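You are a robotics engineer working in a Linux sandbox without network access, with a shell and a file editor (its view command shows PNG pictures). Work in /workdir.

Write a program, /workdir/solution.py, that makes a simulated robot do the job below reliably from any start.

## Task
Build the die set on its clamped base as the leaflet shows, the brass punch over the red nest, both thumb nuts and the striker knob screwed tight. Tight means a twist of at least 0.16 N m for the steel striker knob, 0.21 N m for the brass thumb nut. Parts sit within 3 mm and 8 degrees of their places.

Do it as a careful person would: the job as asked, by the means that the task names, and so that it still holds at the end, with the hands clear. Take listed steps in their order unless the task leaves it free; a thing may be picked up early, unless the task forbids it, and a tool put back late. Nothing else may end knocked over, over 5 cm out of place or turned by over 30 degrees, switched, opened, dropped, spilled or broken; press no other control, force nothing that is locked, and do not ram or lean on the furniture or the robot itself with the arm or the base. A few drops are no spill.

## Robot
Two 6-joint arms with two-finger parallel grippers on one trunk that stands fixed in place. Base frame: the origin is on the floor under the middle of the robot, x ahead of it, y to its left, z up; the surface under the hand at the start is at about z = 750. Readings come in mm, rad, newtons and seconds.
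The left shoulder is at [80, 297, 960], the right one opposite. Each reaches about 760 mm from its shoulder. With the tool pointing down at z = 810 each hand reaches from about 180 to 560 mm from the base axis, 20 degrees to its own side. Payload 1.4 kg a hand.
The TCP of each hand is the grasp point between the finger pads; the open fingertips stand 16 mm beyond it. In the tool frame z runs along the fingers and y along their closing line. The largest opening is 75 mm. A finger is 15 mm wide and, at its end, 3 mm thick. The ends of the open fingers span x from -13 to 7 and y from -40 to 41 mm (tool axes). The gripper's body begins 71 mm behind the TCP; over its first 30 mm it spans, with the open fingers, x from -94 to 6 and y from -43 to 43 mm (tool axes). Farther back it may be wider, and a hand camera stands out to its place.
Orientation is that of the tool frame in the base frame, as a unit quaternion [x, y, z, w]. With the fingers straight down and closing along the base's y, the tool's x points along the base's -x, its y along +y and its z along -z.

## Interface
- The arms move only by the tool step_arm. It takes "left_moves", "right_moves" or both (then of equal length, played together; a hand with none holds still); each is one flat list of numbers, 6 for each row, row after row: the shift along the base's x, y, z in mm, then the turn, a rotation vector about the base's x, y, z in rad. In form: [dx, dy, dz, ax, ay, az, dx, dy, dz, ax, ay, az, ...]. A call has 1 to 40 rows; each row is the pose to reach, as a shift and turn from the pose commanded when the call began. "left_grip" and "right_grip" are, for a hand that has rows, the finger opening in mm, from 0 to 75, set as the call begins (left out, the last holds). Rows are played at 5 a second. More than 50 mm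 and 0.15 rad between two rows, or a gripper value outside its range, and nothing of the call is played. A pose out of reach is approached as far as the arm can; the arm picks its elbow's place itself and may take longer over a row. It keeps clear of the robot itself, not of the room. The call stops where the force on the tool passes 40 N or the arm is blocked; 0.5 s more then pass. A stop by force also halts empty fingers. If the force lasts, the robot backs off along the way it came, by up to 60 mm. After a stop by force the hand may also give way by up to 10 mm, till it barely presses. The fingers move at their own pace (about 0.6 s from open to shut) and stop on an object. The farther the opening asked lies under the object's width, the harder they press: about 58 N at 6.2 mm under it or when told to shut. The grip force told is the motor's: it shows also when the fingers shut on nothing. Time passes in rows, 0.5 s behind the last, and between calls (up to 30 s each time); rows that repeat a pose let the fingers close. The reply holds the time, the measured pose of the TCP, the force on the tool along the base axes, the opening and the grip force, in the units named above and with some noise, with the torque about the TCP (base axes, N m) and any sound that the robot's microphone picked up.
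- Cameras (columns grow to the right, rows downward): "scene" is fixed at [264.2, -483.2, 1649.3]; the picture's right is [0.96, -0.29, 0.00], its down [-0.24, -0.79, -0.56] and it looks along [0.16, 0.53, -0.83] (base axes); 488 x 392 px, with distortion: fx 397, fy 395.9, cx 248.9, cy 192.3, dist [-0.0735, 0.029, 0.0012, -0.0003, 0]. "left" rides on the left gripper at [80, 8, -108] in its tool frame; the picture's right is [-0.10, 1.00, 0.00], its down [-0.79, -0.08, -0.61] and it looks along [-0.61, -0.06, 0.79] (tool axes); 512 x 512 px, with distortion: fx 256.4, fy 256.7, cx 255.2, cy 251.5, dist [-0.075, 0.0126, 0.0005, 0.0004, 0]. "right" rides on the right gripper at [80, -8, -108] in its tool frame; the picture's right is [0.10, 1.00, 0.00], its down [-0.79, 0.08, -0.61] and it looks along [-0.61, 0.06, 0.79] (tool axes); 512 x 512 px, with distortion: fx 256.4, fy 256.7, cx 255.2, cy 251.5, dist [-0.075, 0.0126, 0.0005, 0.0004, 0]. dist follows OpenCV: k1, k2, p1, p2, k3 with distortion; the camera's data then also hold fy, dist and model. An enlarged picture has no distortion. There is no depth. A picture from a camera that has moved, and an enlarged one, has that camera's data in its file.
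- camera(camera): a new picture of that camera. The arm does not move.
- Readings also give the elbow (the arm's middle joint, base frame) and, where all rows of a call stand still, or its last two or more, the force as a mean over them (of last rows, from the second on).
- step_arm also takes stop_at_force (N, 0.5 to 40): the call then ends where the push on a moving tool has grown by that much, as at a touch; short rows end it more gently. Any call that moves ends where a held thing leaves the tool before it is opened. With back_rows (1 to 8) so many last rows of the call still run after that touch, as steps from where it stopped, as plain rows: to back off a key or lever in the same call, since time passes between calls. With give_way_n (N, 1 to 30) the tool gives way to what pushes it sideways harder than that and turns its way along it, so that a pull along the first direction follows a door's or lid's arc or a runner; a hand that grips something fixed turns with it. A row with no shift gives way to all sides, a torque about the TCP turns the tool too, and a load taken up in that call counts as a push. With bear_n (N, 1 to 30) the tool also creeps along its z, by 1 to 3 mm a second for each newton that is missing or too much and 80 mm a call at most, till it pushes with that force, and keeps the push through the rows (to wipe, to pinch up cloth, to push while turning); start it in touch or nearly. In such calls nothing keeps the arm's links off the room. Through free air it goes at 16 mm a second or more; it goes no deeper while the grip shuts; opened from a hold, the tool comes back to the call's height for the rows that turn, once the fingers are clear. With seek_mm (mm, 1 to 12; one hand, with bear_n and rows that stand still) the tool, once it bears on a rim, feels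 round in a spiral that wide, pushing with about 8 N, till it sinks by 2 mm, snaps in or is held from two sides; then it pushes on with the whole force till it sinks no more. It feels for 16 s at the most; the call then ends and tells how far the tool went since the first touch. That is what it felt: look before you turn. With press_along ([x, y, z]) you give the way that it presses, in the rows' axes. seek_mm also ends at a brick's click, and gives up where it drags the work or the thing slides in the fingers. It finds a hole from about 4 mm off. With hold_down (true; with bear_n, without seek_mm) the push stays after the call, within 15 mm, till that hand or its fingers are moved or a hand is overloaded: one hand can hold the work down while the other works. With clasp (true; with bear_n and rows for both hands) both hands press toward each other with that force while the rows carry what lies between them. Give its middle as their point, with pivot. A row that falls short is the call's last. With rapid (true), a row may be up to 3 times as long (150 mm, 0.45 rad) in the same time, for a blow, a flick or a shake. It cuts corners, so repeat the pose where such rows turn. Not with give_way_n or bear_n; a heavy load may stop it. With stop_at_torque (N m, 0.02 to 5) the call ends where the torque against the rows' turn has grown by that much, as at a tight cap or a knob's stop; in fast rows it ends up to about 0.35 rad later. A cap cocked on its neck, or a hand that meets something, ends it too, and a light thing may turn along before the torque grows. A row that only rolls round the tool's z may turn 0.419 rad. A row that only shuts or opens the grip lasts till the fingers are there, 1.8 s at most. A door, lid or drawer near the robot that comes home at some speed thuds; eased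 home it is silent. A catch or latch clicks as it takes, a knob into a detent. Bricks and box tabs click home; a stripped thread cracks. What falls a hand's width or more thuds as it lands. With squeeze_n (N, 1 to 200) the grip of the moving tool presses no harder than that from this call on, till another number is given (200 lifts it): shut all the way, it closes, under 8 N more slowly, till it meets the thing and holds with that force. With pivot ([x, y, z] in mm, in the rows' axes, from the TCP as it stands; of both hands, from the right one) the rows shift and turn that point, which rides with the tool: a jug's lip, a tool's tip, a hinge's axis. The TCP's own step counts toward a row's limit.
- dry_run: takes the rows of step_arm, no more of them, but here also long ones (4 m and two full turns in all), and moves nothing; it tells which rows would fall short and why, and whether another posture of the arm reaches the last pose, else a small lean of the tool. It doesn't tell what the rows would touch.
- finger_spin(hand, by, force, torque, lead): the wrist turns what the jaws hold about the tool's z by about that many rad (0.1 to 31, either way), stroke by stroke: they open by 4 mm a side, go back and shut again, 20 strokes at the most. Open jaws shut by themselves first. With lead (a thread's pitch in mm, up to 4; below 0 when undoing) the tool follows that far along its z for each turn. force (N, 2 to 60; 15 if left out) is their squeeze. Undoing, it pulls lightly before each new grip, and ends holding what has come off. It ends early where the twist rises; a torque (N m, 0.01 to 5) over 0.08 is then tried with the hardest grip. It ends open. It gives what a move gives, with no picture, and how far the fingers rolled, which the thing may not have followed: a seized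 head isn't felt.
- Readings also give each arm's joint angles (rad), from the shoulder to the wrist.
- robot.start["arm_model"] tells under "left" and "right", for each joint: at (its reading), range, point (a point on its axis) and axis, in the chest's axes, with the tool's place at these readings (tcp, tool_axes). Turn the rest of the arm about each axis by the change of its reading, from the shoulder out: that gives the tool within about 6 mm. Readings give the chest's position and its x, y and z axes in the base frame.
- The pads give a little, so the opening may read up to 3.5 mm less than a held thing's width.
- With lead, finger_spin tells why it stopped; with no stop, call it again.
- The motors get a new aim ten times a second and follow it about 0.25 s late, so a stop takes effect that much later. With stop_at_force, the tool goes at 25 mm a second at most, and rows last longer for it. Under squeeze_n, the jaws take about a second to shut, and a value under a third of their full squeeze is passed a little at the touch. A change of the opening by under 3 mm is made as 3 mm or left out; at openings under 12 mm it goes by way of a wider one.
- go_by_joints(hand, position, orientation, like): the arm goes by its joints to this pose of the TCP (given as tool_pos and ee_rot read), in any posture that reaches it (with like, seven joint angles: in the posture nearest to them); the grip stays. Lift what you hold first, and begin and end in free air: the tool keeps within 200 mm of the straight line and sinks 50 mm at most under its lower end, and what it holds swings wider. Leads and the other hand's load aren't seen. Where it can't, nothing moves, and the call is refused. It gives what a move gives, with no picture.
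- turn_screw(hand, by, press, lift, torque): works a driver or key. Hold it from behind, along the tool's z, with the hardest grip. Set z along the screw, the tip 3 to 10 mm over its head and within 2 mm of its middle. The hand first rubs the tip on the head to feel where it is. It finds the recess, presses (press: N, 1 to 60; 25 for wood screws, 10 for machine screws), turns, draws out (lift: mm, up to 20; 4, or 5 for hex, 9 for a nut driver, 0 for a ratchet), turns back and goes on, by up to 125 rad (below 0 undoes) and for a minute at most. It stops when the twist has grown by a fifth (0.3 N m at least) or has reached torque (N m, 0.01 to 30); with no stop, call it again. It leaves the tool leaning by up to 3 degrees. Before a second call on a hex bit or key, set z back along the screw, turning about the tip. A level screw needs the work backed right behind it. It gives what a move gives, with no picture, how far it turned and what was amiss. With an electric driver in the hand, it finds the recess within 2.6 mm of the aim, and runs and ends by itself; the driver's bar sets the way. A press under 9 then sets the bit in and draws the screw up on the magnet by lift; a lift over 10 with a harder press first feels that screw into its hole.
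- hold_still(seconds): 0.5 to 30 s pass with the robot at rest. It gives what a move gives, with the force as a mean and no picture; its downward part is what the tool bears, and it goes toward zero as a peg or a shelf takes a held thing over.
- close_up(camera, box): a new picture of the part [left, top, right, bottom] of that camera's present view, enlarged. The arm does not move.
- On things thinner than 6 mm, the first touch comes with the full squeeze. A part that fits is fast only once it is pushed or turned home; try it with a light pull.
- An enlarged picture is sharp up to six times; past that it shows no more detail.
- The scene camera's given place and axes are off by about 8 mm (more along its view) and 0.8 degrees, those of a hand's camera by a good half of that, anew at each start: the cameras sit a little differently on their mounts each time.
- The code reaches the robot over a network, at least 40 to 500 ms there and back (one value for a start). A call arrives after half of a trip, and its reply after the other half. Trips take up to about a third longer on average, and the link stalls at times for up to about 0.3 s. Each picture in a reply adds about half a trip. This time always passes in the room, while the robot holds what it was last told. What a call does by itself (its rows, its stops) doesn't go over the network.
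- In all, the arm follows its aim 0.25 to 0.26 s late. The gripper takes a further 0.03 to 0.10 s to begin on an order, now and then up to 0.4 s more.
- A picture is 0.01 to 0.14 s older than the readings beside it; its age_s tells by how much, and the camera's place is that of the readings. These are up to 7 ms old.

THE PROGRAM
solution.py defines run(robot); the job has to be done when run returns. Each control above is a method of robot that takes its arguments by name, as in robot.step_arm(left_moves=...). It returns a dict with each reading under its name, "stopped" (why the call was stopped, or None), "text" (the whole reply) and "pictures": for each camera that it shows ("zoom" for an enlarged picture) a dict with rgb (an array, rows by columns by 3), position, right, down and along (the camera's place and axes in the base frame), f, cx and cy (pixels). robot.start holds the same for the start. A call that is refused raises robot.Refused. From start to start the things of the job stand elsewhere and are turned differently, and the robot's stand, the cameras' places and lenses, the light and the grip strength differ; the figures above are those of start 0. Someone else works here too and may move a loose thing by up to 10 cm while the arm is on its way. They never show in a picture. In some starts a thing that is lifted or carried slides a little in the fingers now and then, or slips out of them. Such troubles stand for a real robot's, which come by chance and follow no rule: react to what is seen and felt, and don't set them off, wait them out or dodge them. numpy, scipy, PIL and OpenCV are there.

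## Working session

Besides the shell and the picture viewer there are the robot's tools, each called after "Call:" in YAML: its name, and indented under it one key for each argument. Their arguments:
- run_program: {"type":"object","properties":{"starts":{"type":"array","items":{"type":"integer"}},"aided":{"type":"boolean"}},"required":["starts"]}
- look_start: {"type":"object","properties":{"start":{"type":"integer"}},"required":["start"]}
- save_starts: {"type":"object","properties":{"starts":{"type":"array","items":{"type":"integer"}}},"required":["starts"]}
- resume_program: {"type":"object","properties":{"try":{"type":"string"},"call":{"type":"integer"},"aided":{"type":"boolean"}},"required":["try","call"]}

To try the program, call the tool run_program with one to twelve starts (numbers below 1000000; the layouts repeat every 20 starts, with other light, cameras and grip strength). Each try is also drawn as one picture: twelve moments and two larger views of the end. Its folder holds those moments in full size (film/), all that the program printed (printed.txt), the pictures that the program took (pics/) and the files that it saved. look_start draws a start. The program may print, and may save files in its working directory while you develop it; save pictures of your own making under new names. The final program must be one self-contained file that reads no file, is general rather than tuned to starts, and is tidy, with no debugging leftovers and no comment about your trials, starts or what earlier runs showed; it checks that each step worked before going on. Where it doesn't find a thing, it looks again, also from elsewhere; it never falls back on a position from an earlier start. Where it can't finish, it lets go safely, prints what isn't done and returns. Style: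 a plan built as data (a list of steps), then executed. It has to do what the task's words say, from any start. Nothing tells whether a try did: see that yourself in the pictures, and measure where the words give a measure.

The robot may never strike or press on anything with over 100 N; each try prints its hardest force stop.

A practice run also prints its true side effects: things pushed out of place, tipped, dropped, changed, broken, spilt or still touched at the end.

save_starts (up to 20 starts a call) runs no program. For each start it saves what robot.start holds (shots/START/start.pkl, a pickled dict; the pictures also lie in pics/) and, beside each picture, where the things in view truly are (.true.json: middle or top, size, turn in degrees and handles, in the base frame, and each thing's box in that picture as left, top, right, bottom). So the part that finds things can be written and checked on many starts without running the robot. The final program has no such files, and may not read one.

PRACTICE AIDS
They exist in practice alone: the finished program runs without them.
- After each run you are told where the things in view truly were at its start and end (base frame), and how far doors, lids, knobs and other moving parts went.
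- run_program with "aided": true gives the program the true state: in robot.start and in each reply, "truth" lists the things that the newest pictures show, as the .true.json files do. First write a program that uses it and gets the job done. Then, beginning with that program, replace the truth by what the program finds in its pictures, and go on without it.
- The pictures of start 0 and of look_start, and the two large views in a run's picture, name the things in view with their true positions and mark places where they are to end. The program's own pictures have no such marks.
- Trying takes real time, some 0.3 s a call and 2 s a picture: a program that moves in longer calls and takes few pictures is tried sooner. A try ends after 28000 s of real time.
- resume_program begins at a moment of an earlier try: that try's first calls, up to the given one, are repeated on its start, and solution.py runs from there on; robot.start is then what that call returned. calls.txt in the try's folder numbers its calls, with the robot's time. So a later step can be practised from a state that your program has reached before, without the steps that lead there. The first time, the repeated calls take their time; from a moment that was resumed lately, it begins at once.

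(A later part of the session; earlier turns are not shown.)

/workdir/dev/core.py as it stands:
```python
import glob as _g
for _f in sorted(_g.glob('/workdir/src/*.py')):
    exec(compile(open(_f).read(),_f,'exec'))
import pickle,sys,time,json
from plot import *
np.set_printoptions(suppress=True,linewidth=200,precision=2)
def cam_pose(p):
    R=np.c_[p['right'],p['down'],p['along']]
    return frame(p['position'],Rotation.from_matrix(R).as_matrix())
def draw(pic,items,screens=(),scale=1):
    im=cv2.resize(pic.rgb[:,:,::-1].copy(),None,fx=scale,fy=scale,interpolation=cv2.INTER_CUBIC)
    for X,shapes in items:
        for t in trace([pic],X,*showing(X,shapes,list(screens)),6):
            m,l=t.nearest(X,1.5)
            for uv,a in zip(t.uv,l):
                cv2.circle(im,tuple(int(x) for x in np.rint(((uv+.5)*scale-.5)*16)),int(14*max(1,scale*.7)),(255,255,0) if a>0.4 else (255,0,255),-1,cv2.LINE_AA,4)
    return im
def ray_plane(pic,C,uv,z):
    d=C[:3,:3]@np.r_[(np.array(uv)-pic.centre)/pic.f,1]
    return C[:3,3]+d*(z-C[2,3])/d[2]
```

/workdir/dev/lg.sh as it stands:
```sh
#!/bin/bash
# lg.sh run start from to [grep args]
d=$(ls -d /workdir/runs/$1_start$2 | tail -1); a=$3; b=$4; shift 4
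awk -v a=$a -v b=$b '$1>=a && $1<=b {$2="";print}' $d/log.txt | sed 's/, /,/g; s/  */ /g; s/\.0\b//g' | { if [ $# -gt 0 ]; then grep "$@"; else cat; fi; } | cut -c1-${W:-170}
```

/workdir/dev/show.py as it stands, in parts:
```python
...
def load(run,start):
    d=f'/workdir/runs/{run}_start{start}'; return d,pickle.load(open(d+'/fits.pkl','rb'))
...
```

Call:
run_program:
  starts: [61,62,64,65,66,67,68,69,70,71,73,74]
  aided: true

```text
start 61: the program ran to its end; ended at 1770 s after 743 calls; force stops 0; side effects: none; picture: runs/022_start61/film.png
truly, at the start (base frame, mm): silver punch plate middle [442.0, -250.0, 772.0], turned -105.0 degrees; green backing plate middle [524.0, -272.0, 771.0], turned -105.0 degrees; red nest middle [349.0, 220.0, 771.0], turned -103.0 degrees; yellow die spring middle [495.0, 304.0, 789.0], turned -103.0 degrees; bronze bush middle [468.0, 191.0, 774.0], turned -103.0 degrees; brass punch middle [585.0, -16.0, 775.0], turned -83.0 degrees; blue nest middle [374.0, 329.0, 771.0], turned -103.0 degrees; yellow die spring middle [482.0, 247.0, 789.0], turned -103.0 degrees; bronze bush middle [409.0, 204.0, 774.0], turned -103.0 degrees; black punch middle [572.0, 93.0, 775.0], turned -83.0 degrees; steel striker knob middle [579.0, 38.0, 789.0], turned -83.0 degrees; brass thumb nut middle [435.0, 317.0, 766.0], turned -103.0 degrees; brass thumb nut middle [422.0, 261.0, 766.0], turned -103.0 degrees; plate rest middle [486.0, -262.0, 758.0], turned -105.0 degrees; wooden peg board middle [420.0, 261.0, 763.0], turned -103.0 degrees; steel weight middle [460.0, 434.0, 759.0], turned -90.0 degrees
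truly, at the end (base frame, mm): silver punch plate middle [484.0, 10.0, 842.0], turned -90.0 degrees; green backing plate middle [484.0, 10.0, 863.0], turned -90.0 degrees; red nest middle [484.0, 32.0, 772.0], turned 11.0 degrees; yellow die spring middle [484.0, 74.0, 798.0], turned 100.0 degrees; bronze bush middle [484.0, -54.0, 843.0], turned 150.0 degrees; brass punch middle [483.0, 33.0, 839.0], turned -139.0 degrees; blue nest middle [484.0, -13.0, 772.0], turned 110.0 degrees; yellow die spring middle [483.0, -54.0, 798.0], turned 121.0 degrees; bronze bush middle [484.0, 74.0, 843.0], turned 100.0 degrees; black punch middle [484.0, -12.0, 839.0], turned -100.0 degrees; steel striker knob middle [484.0, 10.0, 874.0], turned -70.0 degrees; brass thumb nut middle [484.0, -54.0, 876.0], turned 124.0 degrees; brass thumb nut middle [484.0, 74.0, 876.0], turned 96.0 degrees; wooden peg board middle [420.0, 261.0, 763.0], turned -103.0 degrees; steel weight middle [460.0, 434.0, 759.0], turned -90.0 degrees; plate rest middle [486.0, -262.0, 758.0], turned -105.0 degrees

start 62: the program ran to its end; ended at 2137 s after 775 calls; force stops 0; side effects: none; picture: runs/022_start62/film.png
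truly, at the start (base frame, mm): silver punch plate middle [484.0, -225.0, 772.0], turned -105.0 degrees; green backing plate middle [566.0, -247.0, 771.0], turned -105.0 degrees; red nest middle [375.0, 193.0, 771.0], turned -82.0 degrees; yellow die spring middle [481.0, 324.0, 789.0], turned -82.0 degrees; bronze bush middle [496.0, 209.0, 774.0], turned -82.0 degrees; brass punch middle [608.0, 69.0, 775.0], turned -78.0 degrees; blue nest middle [359.0, 304.0, 771.0], turned -82.0 degrees; yellow die spring middle [490.0, 266.0, 789.0], turned -82.0 degrees; bronze bush middle [437.0, 200.0, 774.0], turned -82.0 degrees; black punch middle [587.0, 176.0, 775.0], turned -78.0 degrees; steel striker knob middle [597.0, 122.0, 789.0], turned -78.0 degrees; brass thumb nut middle [420.0, 315.0, 766.0], turned -82.0 degrees; brass thumb nut middle [428.0, 257.0, 766.0], turned -82.0 degrees; plate rest middle [527.0, -237.0, 758.0], turned -105.0 degrees; wooden peg board middle [426.0, 257.0, 763.0], turned -82.0 degrees; steel weight middle [460.0, 434.0, 759.0], turned -90.0 degrees
truly, at the end (base frame, mm): silver punch plate middle [484.0, 10.0, 842.0], turned -90.0 degrees; green backing plate middle [484.0, 10.0, 863.0], turned -90.0 degrees; red nest middle [484.0, 34.0, 772.0], turned 11.0 degrees; yellow die spring middle [484.0, 74.0, 798.0], turned -68.0 degrees; bronze bush middle [484.0, -54.0, 843.0], turned -32.0 degrees; brass punch middle [485.0, 33.0, 839.0], turned -30.0 degrees; blue nest middle [484.0, -13.0, 772.0], turned -64.0 degrees; yellow die spring middle [484.0, -55.0, 798.0], turned -60.0 degrees; bronze bush middle [484.0, 74.0, 843.0], turned -50.0 degrees; black punch middle [484.0, -13.0, 839.0], turned -88.0 degrees; steel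 striker knob middle [484.0, 10.0, 874.0], turned -79.0 degrees; brass thumb nut middle [484.0, -54.0, 876.0], turned -43.0 degrees; brass thumb nut middle [484.0, 74.0, 876.0], turned -67.0 degrees; wooden peg board middle [426.0, 257.0, 763.0], turned -82.0 degrees; steel weight middle [460.0, 434.0, 759.0], turned -90.0 degrees; steel weight middle [460.0, 490.0, 759.0], turned -90.0 degrees

start 64: the program crashed; ended at 648 s after 404 calls; force stops 7, the hardest at 40 N; side effects: none; picture: runs/022_start64/film.png
truly, at the start (base frame, mm): silver punch plate middle [395.0, -223.0, 772.0], turned -101.0 degrees; green backing plate middle [478.0, -239.0, 771.0], turned -101.0 degrees; red nest middle [373.0, 212.0, 771.0], turned -110.0 degrees; yellow die spring middle [529.0, 276.0, 789.0], turned -110.0 degrees; bronze bush middle [487.0, 168.0, 774.0], turned -110.0 degrees; brass punch middle [608.0, 3.0, 775.0], turned -94.0 degrees; blue nest middle [412.0, 318.0, 771.0], turned -110.0 degrees; yellow die spring middle [509.0, 222.0, 789.0], turned -110.0 degrees; bronze bush middle [430.0, 189.0, 774.0], turned -110.0 degrees; black punch middle [615.0, 113.0, 775.0], turned -94.0 degrees; steel striker knob middle [612.0, 58.0, 789.0], turned -94.0 degrees; brass thumb nut middle [471.0, 298.0, 766.0], turned -110.0 degrees; brass thumb nut middle [450.0, 244.0, 766.0], turned -110.0 degrees; plate rest middle [439.0, -231.0, 758.0], turned -101.0 degrees; wooden peg board middle [449.0, 244.0, 763.0], turned -110.0 degrees; steel weight middle [460.0, 434.0, 759.0], turned -90.0 degrees
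truly, at the end (base frame, mm): silver punch plate middle [485.0, 11.0, 842.0], turned -90.0 degrees; green backing plate middle [478.0, -239.0, 771.0], turned -101.0 degrees; red nest middle [484.0, 33.0, 772.0], turned 12.0 degrees; yellow die spring middle [484.0, 74.0, 798.0], turned 140.0 degrees; bronze bush middle [484.0, -54.0, 843.0], turned -71.0 degrees; brass punch middle [608.0, 3.0, 775.0], turned -94.0 degrees; blue nest middle [484.0, -13.0, 772.0], turned 71.0 degrees; yellow die spring middle [484.0, -54.0, 798.0], turned -80.0 degrees; bronze bush middle [484.0, 74.0, 843.0], turned 90.0 degrees; black punch middle [615.0, 113.0, 775.0], turned -94.0 degrees; steel striker knob middle [612.0, 58.0, 789.0], turned -94.0 degrees; brass thumb nut middle [471.0, 298.0, 766.0], turned -110.0 degrees; brass thumb nut middle [451.0, 244.0, 766.0], turned -110.0 degrees; punch block middle [612.0, 58.0, 767.0], turned -94.0 degrees; leaflet middle [789.0, -10.0, 883.0], turned -97.0 degrees; wooden peg board middle [449.0, 244.0, 763.0], turned -110.0 degrees
Traceback (most recent call last):
  File "solution.py", line 5, in run
    def run(robot): dbg.run(robot)
                    ~~~~~~~^^^^^^^
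  File "/workdir/dev/dbg.py", line 95, in run
    try: core.run(robot)
         ~~~~~~~~^^^^^^^
  File "/workdir/src/i_plan.py", line 58, in run
    park(arm)
    ~~~~^^^^^
  File "/workdir/src/g_skills.py", line 45, in park
    go_over(arm, pose)
    ~~~~~~~^^^^^^^^^^^
  File "/workdir/src/g_skills.py", line 36, in go_over
    arm.slide(start, 120)
    ~~~~~~~~~^^^^^^^^^^^^
  File "/workdir/src/d_arm.py", line 168, in slide
    return self.follow(self.postures([between(start, goal, s) for s in eased(rows)]), **options)
           ~~~~~~~~~~~^^^^^^^^^^^^^^^^^^^^^^^^^^^^^^^^^^^^^^^^^^^^^^^^^^^^^^^^^^^^^^^^^^^^^^^^^^
  File "/workdir/src/d_arm.py", line 140, in follow
    raise Trouble(f"the {self.side} arm was stopped ({self.stopped})")
core.Trouble: the left arm was stopped (stopped in row 5 (left hand): the force on the tool passed its limit at 40 N (the readings are from after the stop); the commanded pose is now the measured one)

start 65: the program ran to its end; ended at 2238 s after 934 calls; force stops 0; side effects: none; picture: runs/022_start65/film.png
truly, at the start (base frame, mm): silver punch plate middle [482.0, -190.0, 772.0], turned -95.0 degrees; green backing plate middle [567.0, -197.0, 771.0], turned -95.0 degrees; red nest middle [385.0, 231.0, 771.0], turned -99.0 degrees; yellow die spring middle [525.0, 325.0, 789.0], turned -99.0 degrees; bronze bush middle [506.0, 211.0, 774.0], turned -99.0 degrees; brass punch middle [647.0, -56.0, 775.0], turned -74.0 degrees; blue nest middle [402.0, 342.0, 771.0], turned -99.0 degrees; yellow die spring middle [516.0, 268.0, 789.0], turned -99.0 degrees; bronze bush middle [446.0, 220.0, 774.0], turned -99.0 degrees; black punch middle [617.0, 49.0, 775.0], turned -74.0 degrees; steel striker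 knob middle [632.0, -3.0, 789.0], turned -74.0 degrees; brass thumb nut middle [464.0, 334.0, 766.0], turned -99.0 degrees; brass thumb nut middle [455.0, 277.0, 766.0], turned -99.0 degrees; plate rest middle [527.0, -194.0, 758.0], turned -95.0 degrees; wooden peg board middle [453.0, 277.0, 763.0], turned -99.0 degrees; steel weight middle [460.0, 434.0, 759.0], turned -90.0 degrees
truly, at the end (base frame, mm): silver punch plate middle [484.0, 10.0, 842.0], turned -89.0 degrees; green backing plate middle [484.0, 10.0, 863.0], turned -90.0 degrees; red nest middle [484.0, 33.0, 772.0], turned 10.0 degrees; yellow die spring middle [484.0, 74.0, 798.0], turned 110.0 degrees; bronze bush middle [484.0, -54.0, 843.0], turned -70.0 degrees; blue nest middle [485.0, -13.0, 772.0], turned 110.0 degrees; yellow die spring middle [484.0, -54.0, 798.0], turned 130.0 degrees; bronze bush middle [484.0, 74.0, 843.0], turned 109.0 degrees; steel striker knob middle [484.0, 10.0, 874.0], turned -149.0 degrees; brass thumb nut middle [484.0, -54.0, 876.0], turned 116.0 degrees; brass thumb nut middle [484.0, 74.0, 876.0], turned 103.0 degrees; steel weight middle [460.0, 434.0, 759.0], turned -90.0 degrees; wooden peg board middle [453.0, 277.0, 763.0], turned -99.0 degrees; steel weight middle [460.0, 490.0, 759.0], turned -90.0 degrees; gold collar middle [520.0, 434.0, 758.0], turned -90.0 degrees; steel weight middle [460.0, 546.0, 759.0], turned -90.0 degrees

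start 66: the program ran to its end; ended at 1910 s after 739 calls; force stops 1, the hardest at 40 N; side effects: none; picture: runs/022_start66/film.png
truly, at the start (base frame, mm): silver punch plate middle [403.0, -181.0, 772.0], turned -116.0 degrees; green backing plate middle [480.0, -218.0, 771.0], turned -116.0 degrees; red nest middle [379.0, 182.0, 771.0], turned -83.0 degrees; yellow die spring middle [487.0, 311.0, 789.0], turned -83.0 degrees; bronze bush middle [500.0, 196.0, 774.0], turned -83.0 degrees; brass punch middle [598.0, -134.0, 775.0], turned -101.0 degrees; blue nest middle [365.0, 293.0, 771.0], turned -83.0 degrees; yellow die spring middle [495.0, 254.0, 789.0], turned -83.0 degrees; bronze bush middle [441.0, 188.0, 774.0], turned -83.0 degrees; black punch middle [618.0, -26.0, 775.0], turned -101.0 degrees; steel striker knob middle [608.0, -80.0, 789.0], turned -101.0 degrees; brass thumb nut middle [426.0, 303.0, 766.0], turned -83.0 degrees; brass thumb nut middle [433.0, 246.0, 766.0], turned -83.0 degrees; plate rest middle [444.0, -200.0, 758.0], turned -116.0 degrees; wooden peg board middle [431.0, 245.0, 763.0], turned -83.0 degrees; punch block middle [608.0, -80.0, 767.0], turned -101.0 degrees
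truly, at the end (base frame, mm): silver punch plate middle [485.0, 10.0, 842.0], turned -90.0 degrees; green backing plate middle [484.0, 10.0, 863.0], turned -90.0 degrees; red nest middle [484.0, 33.0, 772.0], turned 11.0 degrees; yellow die spring middle [484.0, 74.0, 798.0], turned -69.0 degrees; bronze bush middle [484.0, -54.0, 843.0], turned -13.0 degrees; brass punch middle [484.0, 33.0, 839.0], turned -70.0 degrees; blue nest middle [484.0, -13.0, 772.0], turned -109.0 degrees; yellow die spring middle [484.0, -54.0, 798.0], turned -59.0 degrees; bronze bush middle [484.0, 74.0, 843.0], turned -50.0 degrees; steel striker knob middle [484.0, 10.0, 874.0], turned -110.0 degrees; brass thumb nut middle [484.0, -54.0, 876.0], turned -45.0 degrees; brass thumb nut middle [484.0, 74.0, 876.0], turned -65.0 degrees; wooden peg board middle [431.0, 245.0, 763.0], turned -83.0 degrees; steel weight middle [460.0, 434.0, 759.0], turned -90.0 degrees; plate rest middle [444.0, -200.0, 758.0], turned -116.0 degrees; steel weight middle [460.0, 490.0, 759.0], turned -90.0 degrees

start 67: the program ran to its end; ended at 1971 s after 802 calls; force stops 0; side effects: none; picture: runs/022_start67/film.png
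truly, at the start (base frame, mm): silver punch plate middle [495.0, -230.0, 772.0], turned -126.0 degrees; green backing plate middle [563.0, -280.0, 771.0], turned -126.0 degrees; red nest middle [459.0, 169.0, 771.0], turned -69.0 degrees; yellow die spring middle [534.0, 320.0, 789.0], turned -69.0 degrees; bronze bush middle [574.0, 211.0, 774.0], turned -69.0 degrees; brass punch middle [592.0, -26.0, 775.0], turned -79.0 degrees; blue nest middle [419.0, 274.0, 771.0], turned -69.0 degrees; yellow die spring middle [555.0, 266.0, 789.0], turned -69.0 degrees; bronze bush middle [518.0, 189.0, 774.0], turned -69.0 degrees; black punch middle [570.0, 81.0, 775.0], turned -79.0 degrees; steel striker knob middle [581.0, 28.0, 789.0], turned -79.0 degrees; brass thumb nut middle [476.0, 298.0, 766.0], turned -69.0 degrees; brass thumb nut middle [497.0, 244.0, 766.0], turned -69.0 degrees; plate rest middle [531.0, -256.0, 758.0], turned -126.0 degrees; wooden peg board middle [495.0, 243.0, 763.0], turned -69.0 degrees; steel weight middle [460.0, 434.0, 759.0], turned -90.0 degrees
truly, at the end (base frame, mm): silver punch plate middle [483.0, 9.0, 842.0], turned -90.0 degrees; green backing plate middle [484.0, 9.0, 863.0], turned -90.0 degrees; red nest middle [485.0, 33.0, 772.0], turned 10.0 degrees; yellow die spring middle [484.0, 73.0, 798.0], turned -59.0 degrees; bronze bush middle [484.0, -54.0, 843.0], turned -59.0 degrees; brass punch middle [483.0, 32.0, 839.0], turned -130.0 degrees; blue nest middle [484.0, -13.0, 772.0], turned -59.0 degrees; yellow die spring middle [485.0, -54.0, 798.0], turned -39.0 degrees; bronze bush middle [484.0, 74.0, 843.0], turned 17.0 degrees; black punch middle [483.0, -14.0, 839.0], turned -89.0 degrees; steel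 striker knob middle [484.0, 9.0, 874.0], turned -67.0 degrees; brass thumb nut middle [484.0, -54.0, 876.0], turned -36.0 degrees; brass thumb nut middle [484.0, 74.0, 876.0], turned -44.0 degrees; steel weight middle [460.0, 434.0, 759.0], turned -90.0 degrees; steel weight middle [460.0, 490.0, 759.0], turned -90.0 degrees; wooden peg board middle [495.0, 243.0, 763.0], turned -69.0 degrees

start 68: the program ran to its end; ended at 1986 s after 802 calls; force stops 7, the hardest at 40 N; side effects: none; picture: runs/022_start68/film.png
truly, at the start (base frame, mm): silver punch plate middle [489.0, -196.0, 772.0], turned -88.0 degrees; green backing plate middle [574.0, -193.0, 771.0], turned -88.0 degrees; red nest middle [369.0, 204.0, 771.0], turned -107.0 degrees; yellow die spring middle [521.0, 277.0, 789.0], turned -107.0 degrees; bronze bush middle [485.0, 166.0, 774.0], turned -107.0 degrees; brass punch middle [665.0, -51.0, 775.0], turned -61.0 degrees; blue nest middle [402.0, 311.0, 771.0], turned -107.0 degrees; yellow die spring middle [504.0, 221.0, 789.0], turned -107.0 degrees; bronze bush middle [428.0, 184.0, 774.0], turned -107.0 degrees; black punch middle [612.0, 45.0, 775.0], turned -61.0 degrees; steel striker knob middle [639.0, -3.0, 789.0], turned -61.0 degrees; brass thumb nut middle [462.0, 295.0, 766.0], turned -107.0 degrees; brass thumb nut middle [445.0, 239.0, 766.0], turned -107.0 degrees; plate rest middle [534.0, -194.0, 758.0], turned -88.0 degrees; wooden peg board middle [443.0, 240.0, 763.0], turned -107.0 degrees; steel weight middle [460.0, 434.0, 759.0], turned -90.0 degrees
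truly, at the end (base frame, mm): silver punch plate middle [483.0, 9.0, 842.0], turned -90.0 degrees; green backing plate middle [484.0, 10.0, 863.0], turned -90.0 degrees; red nest middle [484.0, 34.0, 772.0], turned 10.0 degrees; yellow die spring middle [484.0, 74.0, 798.0], turned 90.0 degrees; bronze bush middle [484.0, -54.0, 843.0], turned -59.0 degrees; brass punch middle [483.0, 33.0, 839.0], turned -99.0 degrees; blue nest middle [485.0, -13.0, 772.0], turned 69.0 degrees; yellow die spring middle [483.0, -54.0, 798.0], turned -81.0 degrees; bronze bush middle [484.0, 74.0, 843.0], turned 87.0 degrees; black punch middle [484.0, -14.0, 839.0], turned -119.0 degrees; steel striker knob middle [484.0, 10.0, 874.0], turned -93.0 degrees; brass thumb nut middle [484.0, -54.0, 876.0], turned 115.0 degrees; brass thumb nut middle [484.0, 74.0, 876.0], turned 86.0 degrees; wooden peg board middle [443.0, 240.0, 763.0], turned -107.0 degrees; steel weight middle [460.0, 434.0, 759.0], turned -90.0 degrees; steel weight middle [460.0, 490.0, 759.0], turned -90.0 degrees

start 69: the program ran to its end; ended at 1764 s after 773 calls; force stops 0; side effects: none; picture: runs/022_start69/film.png
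truly, at the start (base frame, mm): silver punch plate middle [340.0, -248.0, 772.0], turned -107.0 degrees; green backing plate middle [421.0, -273.0, 771.0], turned -107.0 degrees; red nest middle [418.0, 206.0, 771.0], turned -118.0 degrees; yellow die spring middle [581.0, 248.0, 789.0], turned -118.0 degrees; bronze bush middle [525.0, 147.0, 774.0], turned -118.0 degrees; brass punch middle [573.0, -154.0, 775.0], turned -93.0 degrees; yellow die spring middle [554.0, 197.0, 789.0], turned -118.0 degrees; bronze bush middle [472.0, 175.0, 774.0], turned -118.0 degrees; black punch middle [579.0, -45.0, 775.0], turned -93.0 degrees; steel striker knob middle [576.0, -99.0, 789.0], turned -93.0 degrees; brass thumb nut middle [527.0, 278.0, 766.0], turned -118.0 degrees; brass thumb nut middle [499.0, 227.0, 766.0], turned -118.0 degrees; plate rest middle [383.0, -261.0, 758.0], turned -107.0 degrees; punch block middle [576.0, -99.0, 767.0], turned -93.0 degrees; steel weight middle [460.0, 490.0, 759.0], turned -90.0 degrees; steel weight middle [460.0, 434.0, 759.0], turned -90.0 degrees
truly, at the end (base frame, mm): silver punch plate middle [485.0, 9.0, 842.0], turned -90.0 degrees; green backing plate middle [484.0, 10.0, 863.0], turned -90.0 degrees; red nest middle [484.0, 33.0, 772.0], turned -150.0 degrees; yellow die spring middle [484.0, 74.0, 798.0], turned 100.0 degrees; bronze bush middle [484.0, -54.0, 843.0], turned -42.0 degrees; brass punch middle [485.0, 32.0, 839.0], turned -41.0 degrees; blue nest middle [484.0, -13.0, 772.0], turned 113.0 degrees; yellow die spring middle [484.0, -54.0, 798.0], turned -88.0 degrees; bronze bush middle [484.0, 74.0, 843.0], turned 101.0 degrees; black punch middle [485.0, -14.0, 839.0], turned -151.0 degrees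; steel striker knob middle [484.0, 10.0, 874.0], turned -85.0 degrees; brass thumb nut middle [484.0, -54.0, 876.0], turned 126.0 degrees; brass thumb nut middle [484.0, 74.0, 876.0], turned 95.0 degrees; plate rest middle [383.0, -261.0, 758.0], turned -107.0 degrees; steel weight middle [460.0, 434.0, 759.0], turned -90.0 degrees; steel weight middle [460.0, 490.0, 759.0], turned -90.0 degrees

start 70: the program ran to its end; ended at 2083 s after 1218 calls; force stops 0; side effects: tool nut is still touched; picture: runs/022_start70/film.png
truly, at the start (base frame, mm): silver punch plate middle [479.0, -294.0, 772.0], turned -56.0 degrees; green backing plate middle [549.0, -246.0, 771.0], turned -56.0 degrees; red nest middle [398.0, 216.0, 771.0], turned -102.0 degrees; yellow die spring middle [542.0, 303.0, 789.0], turned -102.0 degrees; bronze bush middle [517.0, 190.0, 774.0], turned -102.0 degrees; brass punch middle [665.0, -68.0, 775.0], turned -59.0 degrees; blue nest middle [420.0, 326.0, 771.0], turned -102.0 degrees; yellow die spring middle [530.0, 246.0, 789.0], turned -102.0 degrees; bronze bush middle [458.0, 202.0, 774.0], turned -102.0 degrees; black punch middle [609.0, 26.0, 775.0], turned -59.0 degrees; steel striker knob middle [637.0, -21.0, 789.0], turned -59.0 degrees; brass thumb nut middle [481.0, 315.0, 766.0], turned -102.0 degrees; brass thumb nut middle [470.0, 258.0, 766.0], turned -102.0 degrees; plate rest middle [516.0, -269.0, 758.0], turned -56.0 degrees; wooden peg board middle [468.0, 259.0, 763.0], turned -102.0 degrees; steel weight middle [460.0, 434.0, 759.0], turned -90.0 degrees
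truly, at the end (base frame, mm): silver punch plate middle [484.0, 10.0, 842.0], turned 90.0 degrees; green backing plate middle [484.0, 10.0, 863.0], turned 90.0 degrees; red nest middle [485.0, 33.0, 772.0], turned 11.0 degrees; yellow die spring middle [484.0, 74.0, 798.0], turned 100.0 degrees; bronze bush middle [484.0, -54.0, 843.0], turned -56.0 degrees; brass punch middle [484.0, 33.0, 839.0], turned 9.0 degrees; blue nest middle [484.0, -13.0, 772.0], turned 70.0 degrees; yellow die spring middle [484.0, -54.0, 798.0], turned 109.0 degrees; bronze bush middle [484.0, 74.0, 843.0], turned 89.0 degrees; black punch middle [484.0, -13.0, 839.0], turned -101.0 degrees; steel striker knob middle [637.0, -22.0, 789.0], turned -59.0 degrees; brass thumb nut middle [310.0, 341.0, 986.0], turned 165.0 degrees; brass thumb nut middle [484.0, 74.0, 876.0], turned 88.0 degrees; steel weight middle [460.0, 434.0, 759.0], turned -90.0 degrees; wooden peg board middle [468.0, 259.0, 763.0], turned -102.0 degrees; steel weight middle [460.0, 490.0, 759.0], turned -90.0 degrees

start 71: the program ran to its end; ended at 1837 s after 779 calls; force stops 0; side effects: none; picture: runs/022_start71/film.png
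truly, at the start (base frame, mm): silver punch plate middle [406.0, -270.0, 772.0], turned -88.0 degrees; green backing plate middle [491.0, -268.0, 771.0], turned -88.0 degrees; red nest middle [407.0, 229.0, 771.0], turned -105.0 degrees; yellow die spring middle [556.0, 307.0, 789.0], turned -105.0 degrees; bronze bush middle [524.0, 196.0, 774.0], turned -105.0 degrees; brass punch middle [605.0, -70.0, 775.0], turned -125.0 degrees; blue nest middle [435.0, 337.0, 771.0], turned -105.0 degrees; yellow die spring middle [541.0, 251.0, 789.0], turned -105.0 degrees; bronze bush middle [466.0, 211.0, 774.0], turned -105.0 degrees; black punch middle [668.0, 20.0, 775.0], turned -125.0 degrees; steel striker knob middle [637.0, -25.0, 789.0], turned -125.0 degrees; brass thumb nut middle [496.0, 323.0, 766.0], turned -105.0 degrees; brass thumb nut middle [481.0, 267.0, 766.0], turned -105.0 degrees; plate rest middle [451.0, -269.0, 758.0], turned -88.0 degrees; wooden peg board middle [479.0, 268.0, 763.0], turned -105.0 degrees; steel weight middle [460.0, 434.0, 759.0], turned -90.0 degrees
truly, at the end (base frame, mm): silver punch plate middle [484.0, 10.0, 842.0], turned -90.0 degrees; green backing plate middle [484.0, 10.0, 863.0], turned -90.0 degrees; red nest middle [485.0, 33.0, 772.0], turned 11.0 degrees; yellow die spring middle [485.0, 74.0, 798.0], turned 110.0 degrees; bronze bush middle [484.0, -54.0, 843.0], turned -80.0 degrees; brass punch middle [483.0, 33.0, 839.0], turned -160.0 degrees; blue nest middle [484.0, -13.0, 772.0], turned 70.0 degrees; yellow die spring middle [484.0, -54.0, 798.0], turned -71.0 degrees; bronze bush middle [484.0, 74.0, 843.0], turned 109.0 degrees; black punch middle [484.0, -13.0, 839.0], turned 170.0 degrees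; steel striker knob middle [484.0, 10.0, 874.0], turned -161.0 degrees; brass thumb nut middle [484.0, -54.0, 876.0], turned 115.0 degrees; brass thumb nut middle [484.0, 74.0, 876.0], turned 103.0 degrees; plate rest middle [451.0, -269.0, 758.0], turned -88.0 degrees; steel weight middle [460.0, 434.0, 759.0], turned -90.0 degrees; wooden peg board middle [479.0, 268.0, 763.0], turned -105.0 degrees

start 73: the program ran to its end; ended at 2061 s after 838 calls; force stops 4, the hardest at 40 N; side effects: none; picture: runs/022_start73/film.png
truly, at the start (base frame, mm): silver punch plate middle [537.0, -204.0, 772.0], turned -125.0 degrees; green backing plate middle [607.0, -252.0, 771.0], turned -125.0 degrees; red nest middle [398.0, 218.0, 771.0], turned -118.0 degrees; yellow die spring middle [561.0, 261.0, 789.0], turned -118.0 degrees; bronze bush middle [505.0, 159.0, 774.0], turned -118.0 degrees; brass punch middle [613.0, -36.0, 775.0], turned -83.0 degrees; blue nest middle [450.0, 317.0, 771.0], turned -118.0 degrees; yellow die spring middle [534.0, 210.0, 789.0], turned -118.0 degrees; bronze bush middle [452.0, 187.0, 774.0], turned -118.0 degrees; black punch middle [601.0, 74.0, 775.0], turned -83.0 degrees; steel striker knob middle [607.0, 19.0, 789.0], turned -83.0 degrees; brass thumb nut middle [506.0, 290.0, 766.0], turned -118.0 degrees; brass thumb nut middle [479.0, 239.0, 766.0], turned -118.0 degrees; plate rest middle [574.0, -229.0, 758.0], turned -125.0 degrees; wooden peg board middle [477.0, 240.0, 763.0], turned -118.0 degrees; steel weight middle [460.0, 434.0, 759.0], turned -90.0 degrees
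truly, at the end (base frame, mm): silver punch plate middle [485.0, 10.0, 842.0], turned -90.0 degrees; green backing plate middle [484.0, 10.0, 863.0], turned -90.0 degrees; red nest middle [484.0, 33.0, 772.0], turned -151.0 degrees; yellow die spring middle [484.0, 74.0, 798.0], turned 90.0 degrees; bronze bush middle [484.0, -54.0, 843.0], turned -73.0 degrees; blue nest middle [484.0, -13.0, 772.0], turned -147.0 degrees; yellow die spring middle [484.0, -54.0, 798.0], turned -90.0 degrees; bronze bush middle [484.0, 74.0, 843.0], turned 90.0 degrees; black punch middle [485.0, -14.0, 839.0], turned -139.0 degrees; steel striker knob middle [484.0, 10.0, 874.0], turned -100.0 degrees; brass thumb nut middle [484.0, -54.0, 876.0], turned 116.0 degrees; brass thumb nut middle [484.0, 74.0, 876.0], turned 97.0 degrees; steel weight middle [460.0, 434.0, 759.0], turned -90.0 degrees; wooden peg board middle [477.0, 240.0, 763.0], turned -118.0 degrees; steel weight middle [460.0, 490.0, 759.0], turned -90.0 degrees; gold collar middle [520.0, 434.0, 758.0], turned -90.0 degrees

start 74: the program ran to its end; ended at 2042 s after 782 calls; force stops 0; side effects: none; picture: runs/022_start74/film.png
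truly, at the start (base frame, mm): silver punch plate middle [458.0, -275.0, 772.0], turned -86.0 degrees; green backing plate middle [543.0, -269.0, 771.0], turned -86.0 degrees; red nest middle [385.0, 154.0, 771.0], turned -61.0 degrees; yellow die spring middle [439.0, 313.0, 789.0], turned -61.0 degrees; bronze bush middle [493.0, 210.0, 774.0], turned -61.0 degrees; brass punch middle [633.0, -14.0, 775.0], turned -68.0 degrees; blue nest middle [331.0, 252.0, 771.0], turned -61.0 degrees; yellow die spring middle [467.0, 262.0, 789.0], turned -61.0 degrees; bronze bush middle [440.0, 182.0, 774.0], turned -61.0 degrees; black punch middle [592.0, 88.0, 775.0], turned -68.0 degrees; steel striker knob middle [612.0, 37.0, 789.0], turned -68.0 degrees; brass thumb nut middle [384.0, 283.0, 766.0], turned -61.0 degrees; brass thumb nut middle [412.0, 232.0, 766.0], turned -61.0 degrees; plate rest middle [503.0, -272.0, 758.0], turned -86.0 degrees; wooden peg board middle [410.0, 231.0, 763.0], turned -61.0 degrees; steel weight middle [460.0, 434.0, 759.0], turned -90.0 degrees
truly, at the end (base frame, mm): silver punch plate middle [484.0, 9.0, 842.0], turned 90.0 degrees; green backing plate middle [484.0, 10.0, 863.0], turned 90.0 degrees; red nest middle [484.0, 34.0, 772.0], turned 9.0 degrees; yellow die spring middle [484.0, 73.0, 798.0], turned -49.0 degrees; bronze bush middle [484.0, -54.0, 843.0], turned -28.0 degrees; blue nest middle [484.0, -13.0, 772.0], turned -52.0 degrees; yellow die spring middle [485.0, -54.0, 798.0], turned -31.0 degrees; bronze bush middle [484.0, 74.0, 843.0], turned -31.0 degrees; black punch middle [484.0, -14.0, 839.0], turned -70.0 degrees; steel striker knob middle [484.0, 10.0, 874.0], turned -79.0 degrees; brass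 thumb nut middle [484.0, -54.0, 876.0], turned -27.0 degrees; brass thumb nut middle [484.0, 74.0, 876.0], turned -34.0 degrees; wooden peg board middle [410.0, 231.0, 763.0], turned -61.0 degrees; steel weight middle [460.0, 434.0, 759.0], turned -90.0 degrees; steel weight middle [460.0, 490.0, 759.0], turned -90.0 degrees; plate rest middle [503.0, -272.0, 758.0], turned -86.0 degrees
```

```bash
cd /workdir; for s in 61 62 64 65 66 67 68 69 70 71 73 74; do echo "== $s"; W=150 dev/lg.sh 022 $s 0 9999 -E "PRINT|force on|sound|heard|thud|leaves|left the" | grep -v "is built" | cut -c1-140 | head -12; done
```

```text
== 61
== 62
75 PRINT blue nest in the pocket by the blue dot: the blue nest isn't where it was
326 PRINT brass punch over the red nest: a pose is out of reach
== 64
59 PRINT red nest in the pocket by the red dot: the red nest sticks above its place
74 PRINT red nest in the pocket by the red dot: the red nest sticks above its place
97 PRINT red nest in the pocket by the red dot: the red nest sticks above its place
113 PRINT red nest in the pocket by the red dot: the red nest sticks above its place
391 !! step_arm stopped in row 2 (left hand): the force on the tool passed its limit a ['stops so far: 1,the hardest at 40 N']
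391 PRINT brass punch over the red nest: the left arm was stopped (stopped in row 2 (left hand): the force on the tool passed its limit at 4
395 !! step_arm stopped in row 5 (left hand): the force on the tool passed its limit a ['stops so far: 2,the hardest at 40 N']
395 PRINT brass punch over the red nest: the left arm was stopped (stopped in row 5 (left hand): the force on the tool passed its limit at 4
396 !! step_arm stopped in row 1 (left hand): the force on the tool passed its limit a ['stops so far: 3,the hardest at 40 N']
398 !! step_arm stopped in row 6 (left hand): the force on the tool passed its limit a ['stops so far: 4,the hardest at 40 N']
398 PRINT brass punch over the red nest: the left arm was stopped (stopped in row 6 (left hand): the force on the tool passed its limit at 4
400 !! step_arm stopped in row 2 (left hand): the force on the tool passed its limit a ['stops so far: 5,the hardest at 40 N']
== 65
767 PRINT striker knob in the green plate: the knob doesn't take its thread
== 66
300 !! step_arm stopped in row 24 (right hand): the force on the tool passed its limit ['stops so far: 1,the hardest at 40 N']
300 PRINT brass punch over the red nest: the right arm was stopped (stopped in row 24 (right hand): the force on the tool passed its limit a
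== 67
87 PRINT blue nest in the pocket by the blue dot: the blue nest sticks above its place
193 PRINT first bush on its spring: the first bush isn't where it was
== 68
77 !! step_arm stopped in row 24 (left hand): the force on the tool passed its limit ['stops so far: 1,the hardest at 40 N']
77 PRINT blue nest in the pocket by the blue dot: the left arm was stopped (stopped in row 24 (left hand): the force on the tool passed its 
78 !! step_arm stopped in row 5 (left hand): the force on the tool passed its limit a ['stops so far: 2,the hardest at 40 N']
78 PRINT blue nest in the pocket by the blue dot: the left arm was stopped (stopped in row 5 (left hand): the force on the tool passed its l
79 !! step_arm stopped in row 4 (left hand): the force on the tool passed its limit a ['stops so far: 3,the hardest at 40 N']
79 PRINT blue nest in the pocket by the blue dot: the left arm was stopped (stopped in row 4 (left hand): the force on the tool passed its l
80 !! step_arm stopped in row 3 (left hand): the force on the tool passed its limit a ['stops so far: 4,the hardest at 40 N']
80 PRINT blue nest in the pocket by the blue dot: the left arm was stopped (stopped in row 3 (left hand): the force on the tool passed its l
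330 PRINT brass punch over the red nest: the fingers met something on the way to the brass punch
342 PRINT brass punch over the red nest: the fingers met something on the way to the brass punch
388 !! step_arm stopped in row 12 (left hand): the force on the tool passed its limit ['stops so far: 5,the hardest at 40 N']
388 PRINT black punch over the blue nest: the left arm was stopped (stopped in row 12 (left hand): the force on the tool passed its limit at
== 69
58 PRINT red nest in the pocket by the red dot: the red nest sticks above its place
== 70
569 !! step_arm stopped in row 9 (left hand): the held thing left the tool; the comman ['heard: thud']
569 PRINT second thumb nut on its post: the second nut slipped out of the fingers
754 PRINT second thumb nut on its post: the second nut doesn't take its thread
905 PRINT second thumb nut on its post: the second nut doesn't take its thread
1058 PRINT second thumb nut on its post: the second nut doesn't take its thread
1216 PRINT second thumb nut on its post: the second nut doesn't take its thread
1218 PRINT Not done: second thumb nut on its post; second thumb nut tight; striker knob in the green plate; striker knob tight
== 71
== 73
74 PRINT blue nest in the pocket by the blue dot: the blue nest isn't where it was
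707 !! step_arm stopped in row 3 (left hand): the force on the tool passed its limit a ['stops so far: 1,the hardest at 40 N']
707 PRINT striker knob in the green plate: the left arm was stopped (stopped in row 3 (left hand): the force on the tool passed its limit at
721 !! step_arm stopped in row 14 (left hand): the force on the tool passed its limit ['stops so far: 2,the hardest at 40 N']
721 PRINT striker knob in the green plate: the left arm was stopped (stopped in row 14 (left hand): the force on the tool passed its limit a
724 !! step_arm stopped in row 2 (left hand): the force on the tool passed its limit a ['stops so far: 3,the hardest at 40 N']
724 PRINT striker knob in the green plate: the left arm was stopped (stopped in row 2 (left hand): the force on the tool passed its limit at
755 !! step_arm stopped in row 1 (left hand): the force on the tool passed its limit a ['stops so far: 4,the hardest at 40 N']
755 PRINT striker knob tight: the fingers didn't close on the knob
== 74
```

```bash
cd /workdir/dev; cat > calls.py <<'E'
"""calls.py run start from to"""
from core import *
run,s,a,b=sys.argv[1],sys.argv[2],int(sys.argv[3]),int(sys.argv[4]); d=f'/workdir/runs/{run}_start{s}'
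R=pickle.load(open(d+'/rep.pkl','rb')); first=int(open(d+'/log.txt').readline().split()[0])
for i in range(a,b+1):
    if not 0<i-first<=len(R): continue
    n,k,r=R[i-first-1]
    if n!='step_arm': continue
    h='left' if 'left_moves' in k else 'right'; rows=np.array(k[h+'_moves']).reshape(-1,6)
    print(i,h[0],len(rows),np.round(rows[-1,:3]).astype(int).tolist(),'at',np.round(r[h+'_tool_pos']).astype(int).tolist(),'q',np.round(np.array(r[h+'_joint angles'])[JOINTS],2).tolist(),'F',np.round(r[h+'_ft_force']).astype(int).tolist(),'w',r[h+'_width'],(r['stopped'] or '')[:18])
E
python3 calls.py 022 64 383 397 | tr -d ' ' | sed 's/at/ at/;s/q/ q/;s/F/ F/;s/w/ w/'; W=150 ./lg.sh 022 64 380 391 -v "fit#"; echo; python3 calls.py 022 66 296 303| tr -d ' '; echo; python3 calls.py 022 68 72 82| tr -d ' '
```

```text
383r5[2,0,3] at[482,16,861] q[0.6,0.87,1.07,0.86,1.22,-0.88] F[6,4,1] w39.6
384r1[0,0,0] at[484,18,862] q[0.6,0.87,1.07,0.85,1.22,-0.88] F[8,5,0] w48.5
385r8[-1,-2,30] at[484,17,890] q[0.59,0.86,0.97,0.96,1.22,-0.88] F[-1,-1,-2] w48.5
388r9[0,-2,28] at[484,15,924] q[0.6,0.86,0.83,1.1,1.23,-0.88] F[-8,-4,-2] w48.5
389r22[-164,-368,85] at[318,-353,1006] q[-0.21,-0.27,1.97,1.0,1.52,-0.14] F[3,0,2] w48.5
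390l25[284,-358,-70] at[600,-6,936] q[0.47,1.1,0.45,0.9,1.29,-0.43] F[-8,5,-2] w32.9
391l12[7,-1,-70] at[590,0,909] q[0.47,1.11,0.5,0.92,1.29,-0.43] F[8,-4,0] w32.9stoppedinrow2(
392l1[0,0,0] at[589,0,910] q[0.47,1.1,0.52,0.91,1.29,-0.43] F[9,-4,1] w43.0
393r1[0,0,0] at[318,-353,1006] q[-0.21,-0.27,1.97,1.0,1.52,-0.13] F[0,0,0] w58.4
394l6[-9,5,28] at[584,3,942] q[0.47,1.03,0.52,0.94,1.29,-0.43] F[-2,1,-3] w43.0
395l8[14,-6,-11] at[582,5,914] q[0.47,1.09,0.5,0.96,1.3,-0.43] F[-2,0,-3] w32.9stoppedinrow5(
396l1[0,0,0] at[584,4,914] q[0.47,1.09,0.51,0.95,1.3,-0.43] F[9,-4,1] w43.0stoppedinrow1(
397r1[0,0,0] at[318,-353,1006] q[-0.21,-0.27,1.97,1.0,1.52,-0.13] F[0,0,0] w68.5
380 down 14 True miss [-0.2,-0,13.6] F [9,7.3,-1.1]
381 down 2.5 True miss [0,0.2,3.9] F [-1.9,-1.7,0.3]
382 down -1 True miss [-1.1,0.1,-0.7] F [5.7,3.2,3.1]
383 down -3 True miss [0.1,0.7,-0.3] F [5.9,4.1,1.2]
384 TRUTH silver punch plate [484,10,842] -90 0
387 measured silver plate [-0.1,0.3,0.2] [([485,11,842],-90,0)]
387 STEP 9 brass punch over the red nest cpu 29
387 grip brass punch left head -53 tilt 35 bank 0
391 !! step_arm stopped in row 2 (left hand): the force on the tool passed its limit a ['stops so far: 1,the hardest at 40 N']
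391 PRINT brass punch over the red nest: the left arm was stopped (stopped in row 2 (left hand): the force on the tool passed its limit at 40 N (the r

296r8[-3,-3,30]at[484,14,891]q[0.59,0.87,0.96,0.99,1.21,-0.93]F[-1,-1,-2]w47.4
299r10[0,-1,28]at[484,14,924]q[0.59,0.88,0.79,1.14,1.2,-0.93]F[-9,-6,-2]w47.4
300r25[96,-150,0]at[563,-133,888]q[0.34,1.15,0.41,1.32,1.73,0.45]F[-9,-4,-9]w32.5stoppedinrow24
301l1[0,0,0]at[302,349,1002]q[-0.24,-0.27,1.97,1.07,1.47,-0.17]F[1,0,0]w35.6
302r1[0,0,0]at[561,-134,895]q[0.33,1.06,0.55,1.25,1.73,0.45]F[2,1,-1]w42.5
303r9[-12,-4,35]at[553,-137,935]q[0.33,1.0,0.5,1.32,1.73,0.45]F[-1,-1,0]w42.5

72l1[0,0,0]at[397,300,791]q[0.2,0.4,2.22,0.36,2.23,1.44]F[-2,1,5]w30.8
73l9[-2,1,39]at[396,301,826]q[0.2,0.3,2.18,0.49,2.23,1.44]F[1,0,-4]w30.8
75l11[-2,1,103]at[394,301,930]q[0.2,0.11,1.96,0.9,2.22,1.44]F[-1,1,-3]w30.8
76l40[71,-207,10]at[467,94,942]q[0.4,0.74,0.95,1.26,1.27,-0.5]F[-8,3,-3]w30.8
77l25[14,-113,0]at[516,-37,943]q[0.5,1.05,0.5,1.25,0.85,-1.38]F[7,-3,1]w30.8stoppedinrow24
78l5[-37,16,0]at[514,-37,944]q[0.5,1.04,0.51,1.25,0.84,-1.38]F[7,-3,0]w30.8stoppedinrow5(
79l5[-34,16,0]at[520,-41,943]q[0.5,1.05,0.49,1.23,0.84,-1.38]F[0,1,-3]w30.8stoppedinrow4(
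80l5[-40,20,0]at[516,-38,944]q[0.5,1.04,0.5,1.24,0.84,-1.38]F[6,-2,0]w30.8stoppedinrow3(
81l5[-35,18,-1]at[510,-36,937]q[0.5,1.05,0.51,1.26,0.84,-1.39]F[-10,2,-4]w30.8
82l15[2,0,-121]at[485,-21,808]q[0.5,1.06,0.98,0.93,0.84,-1.38]F[2,0,2]w30.8
```

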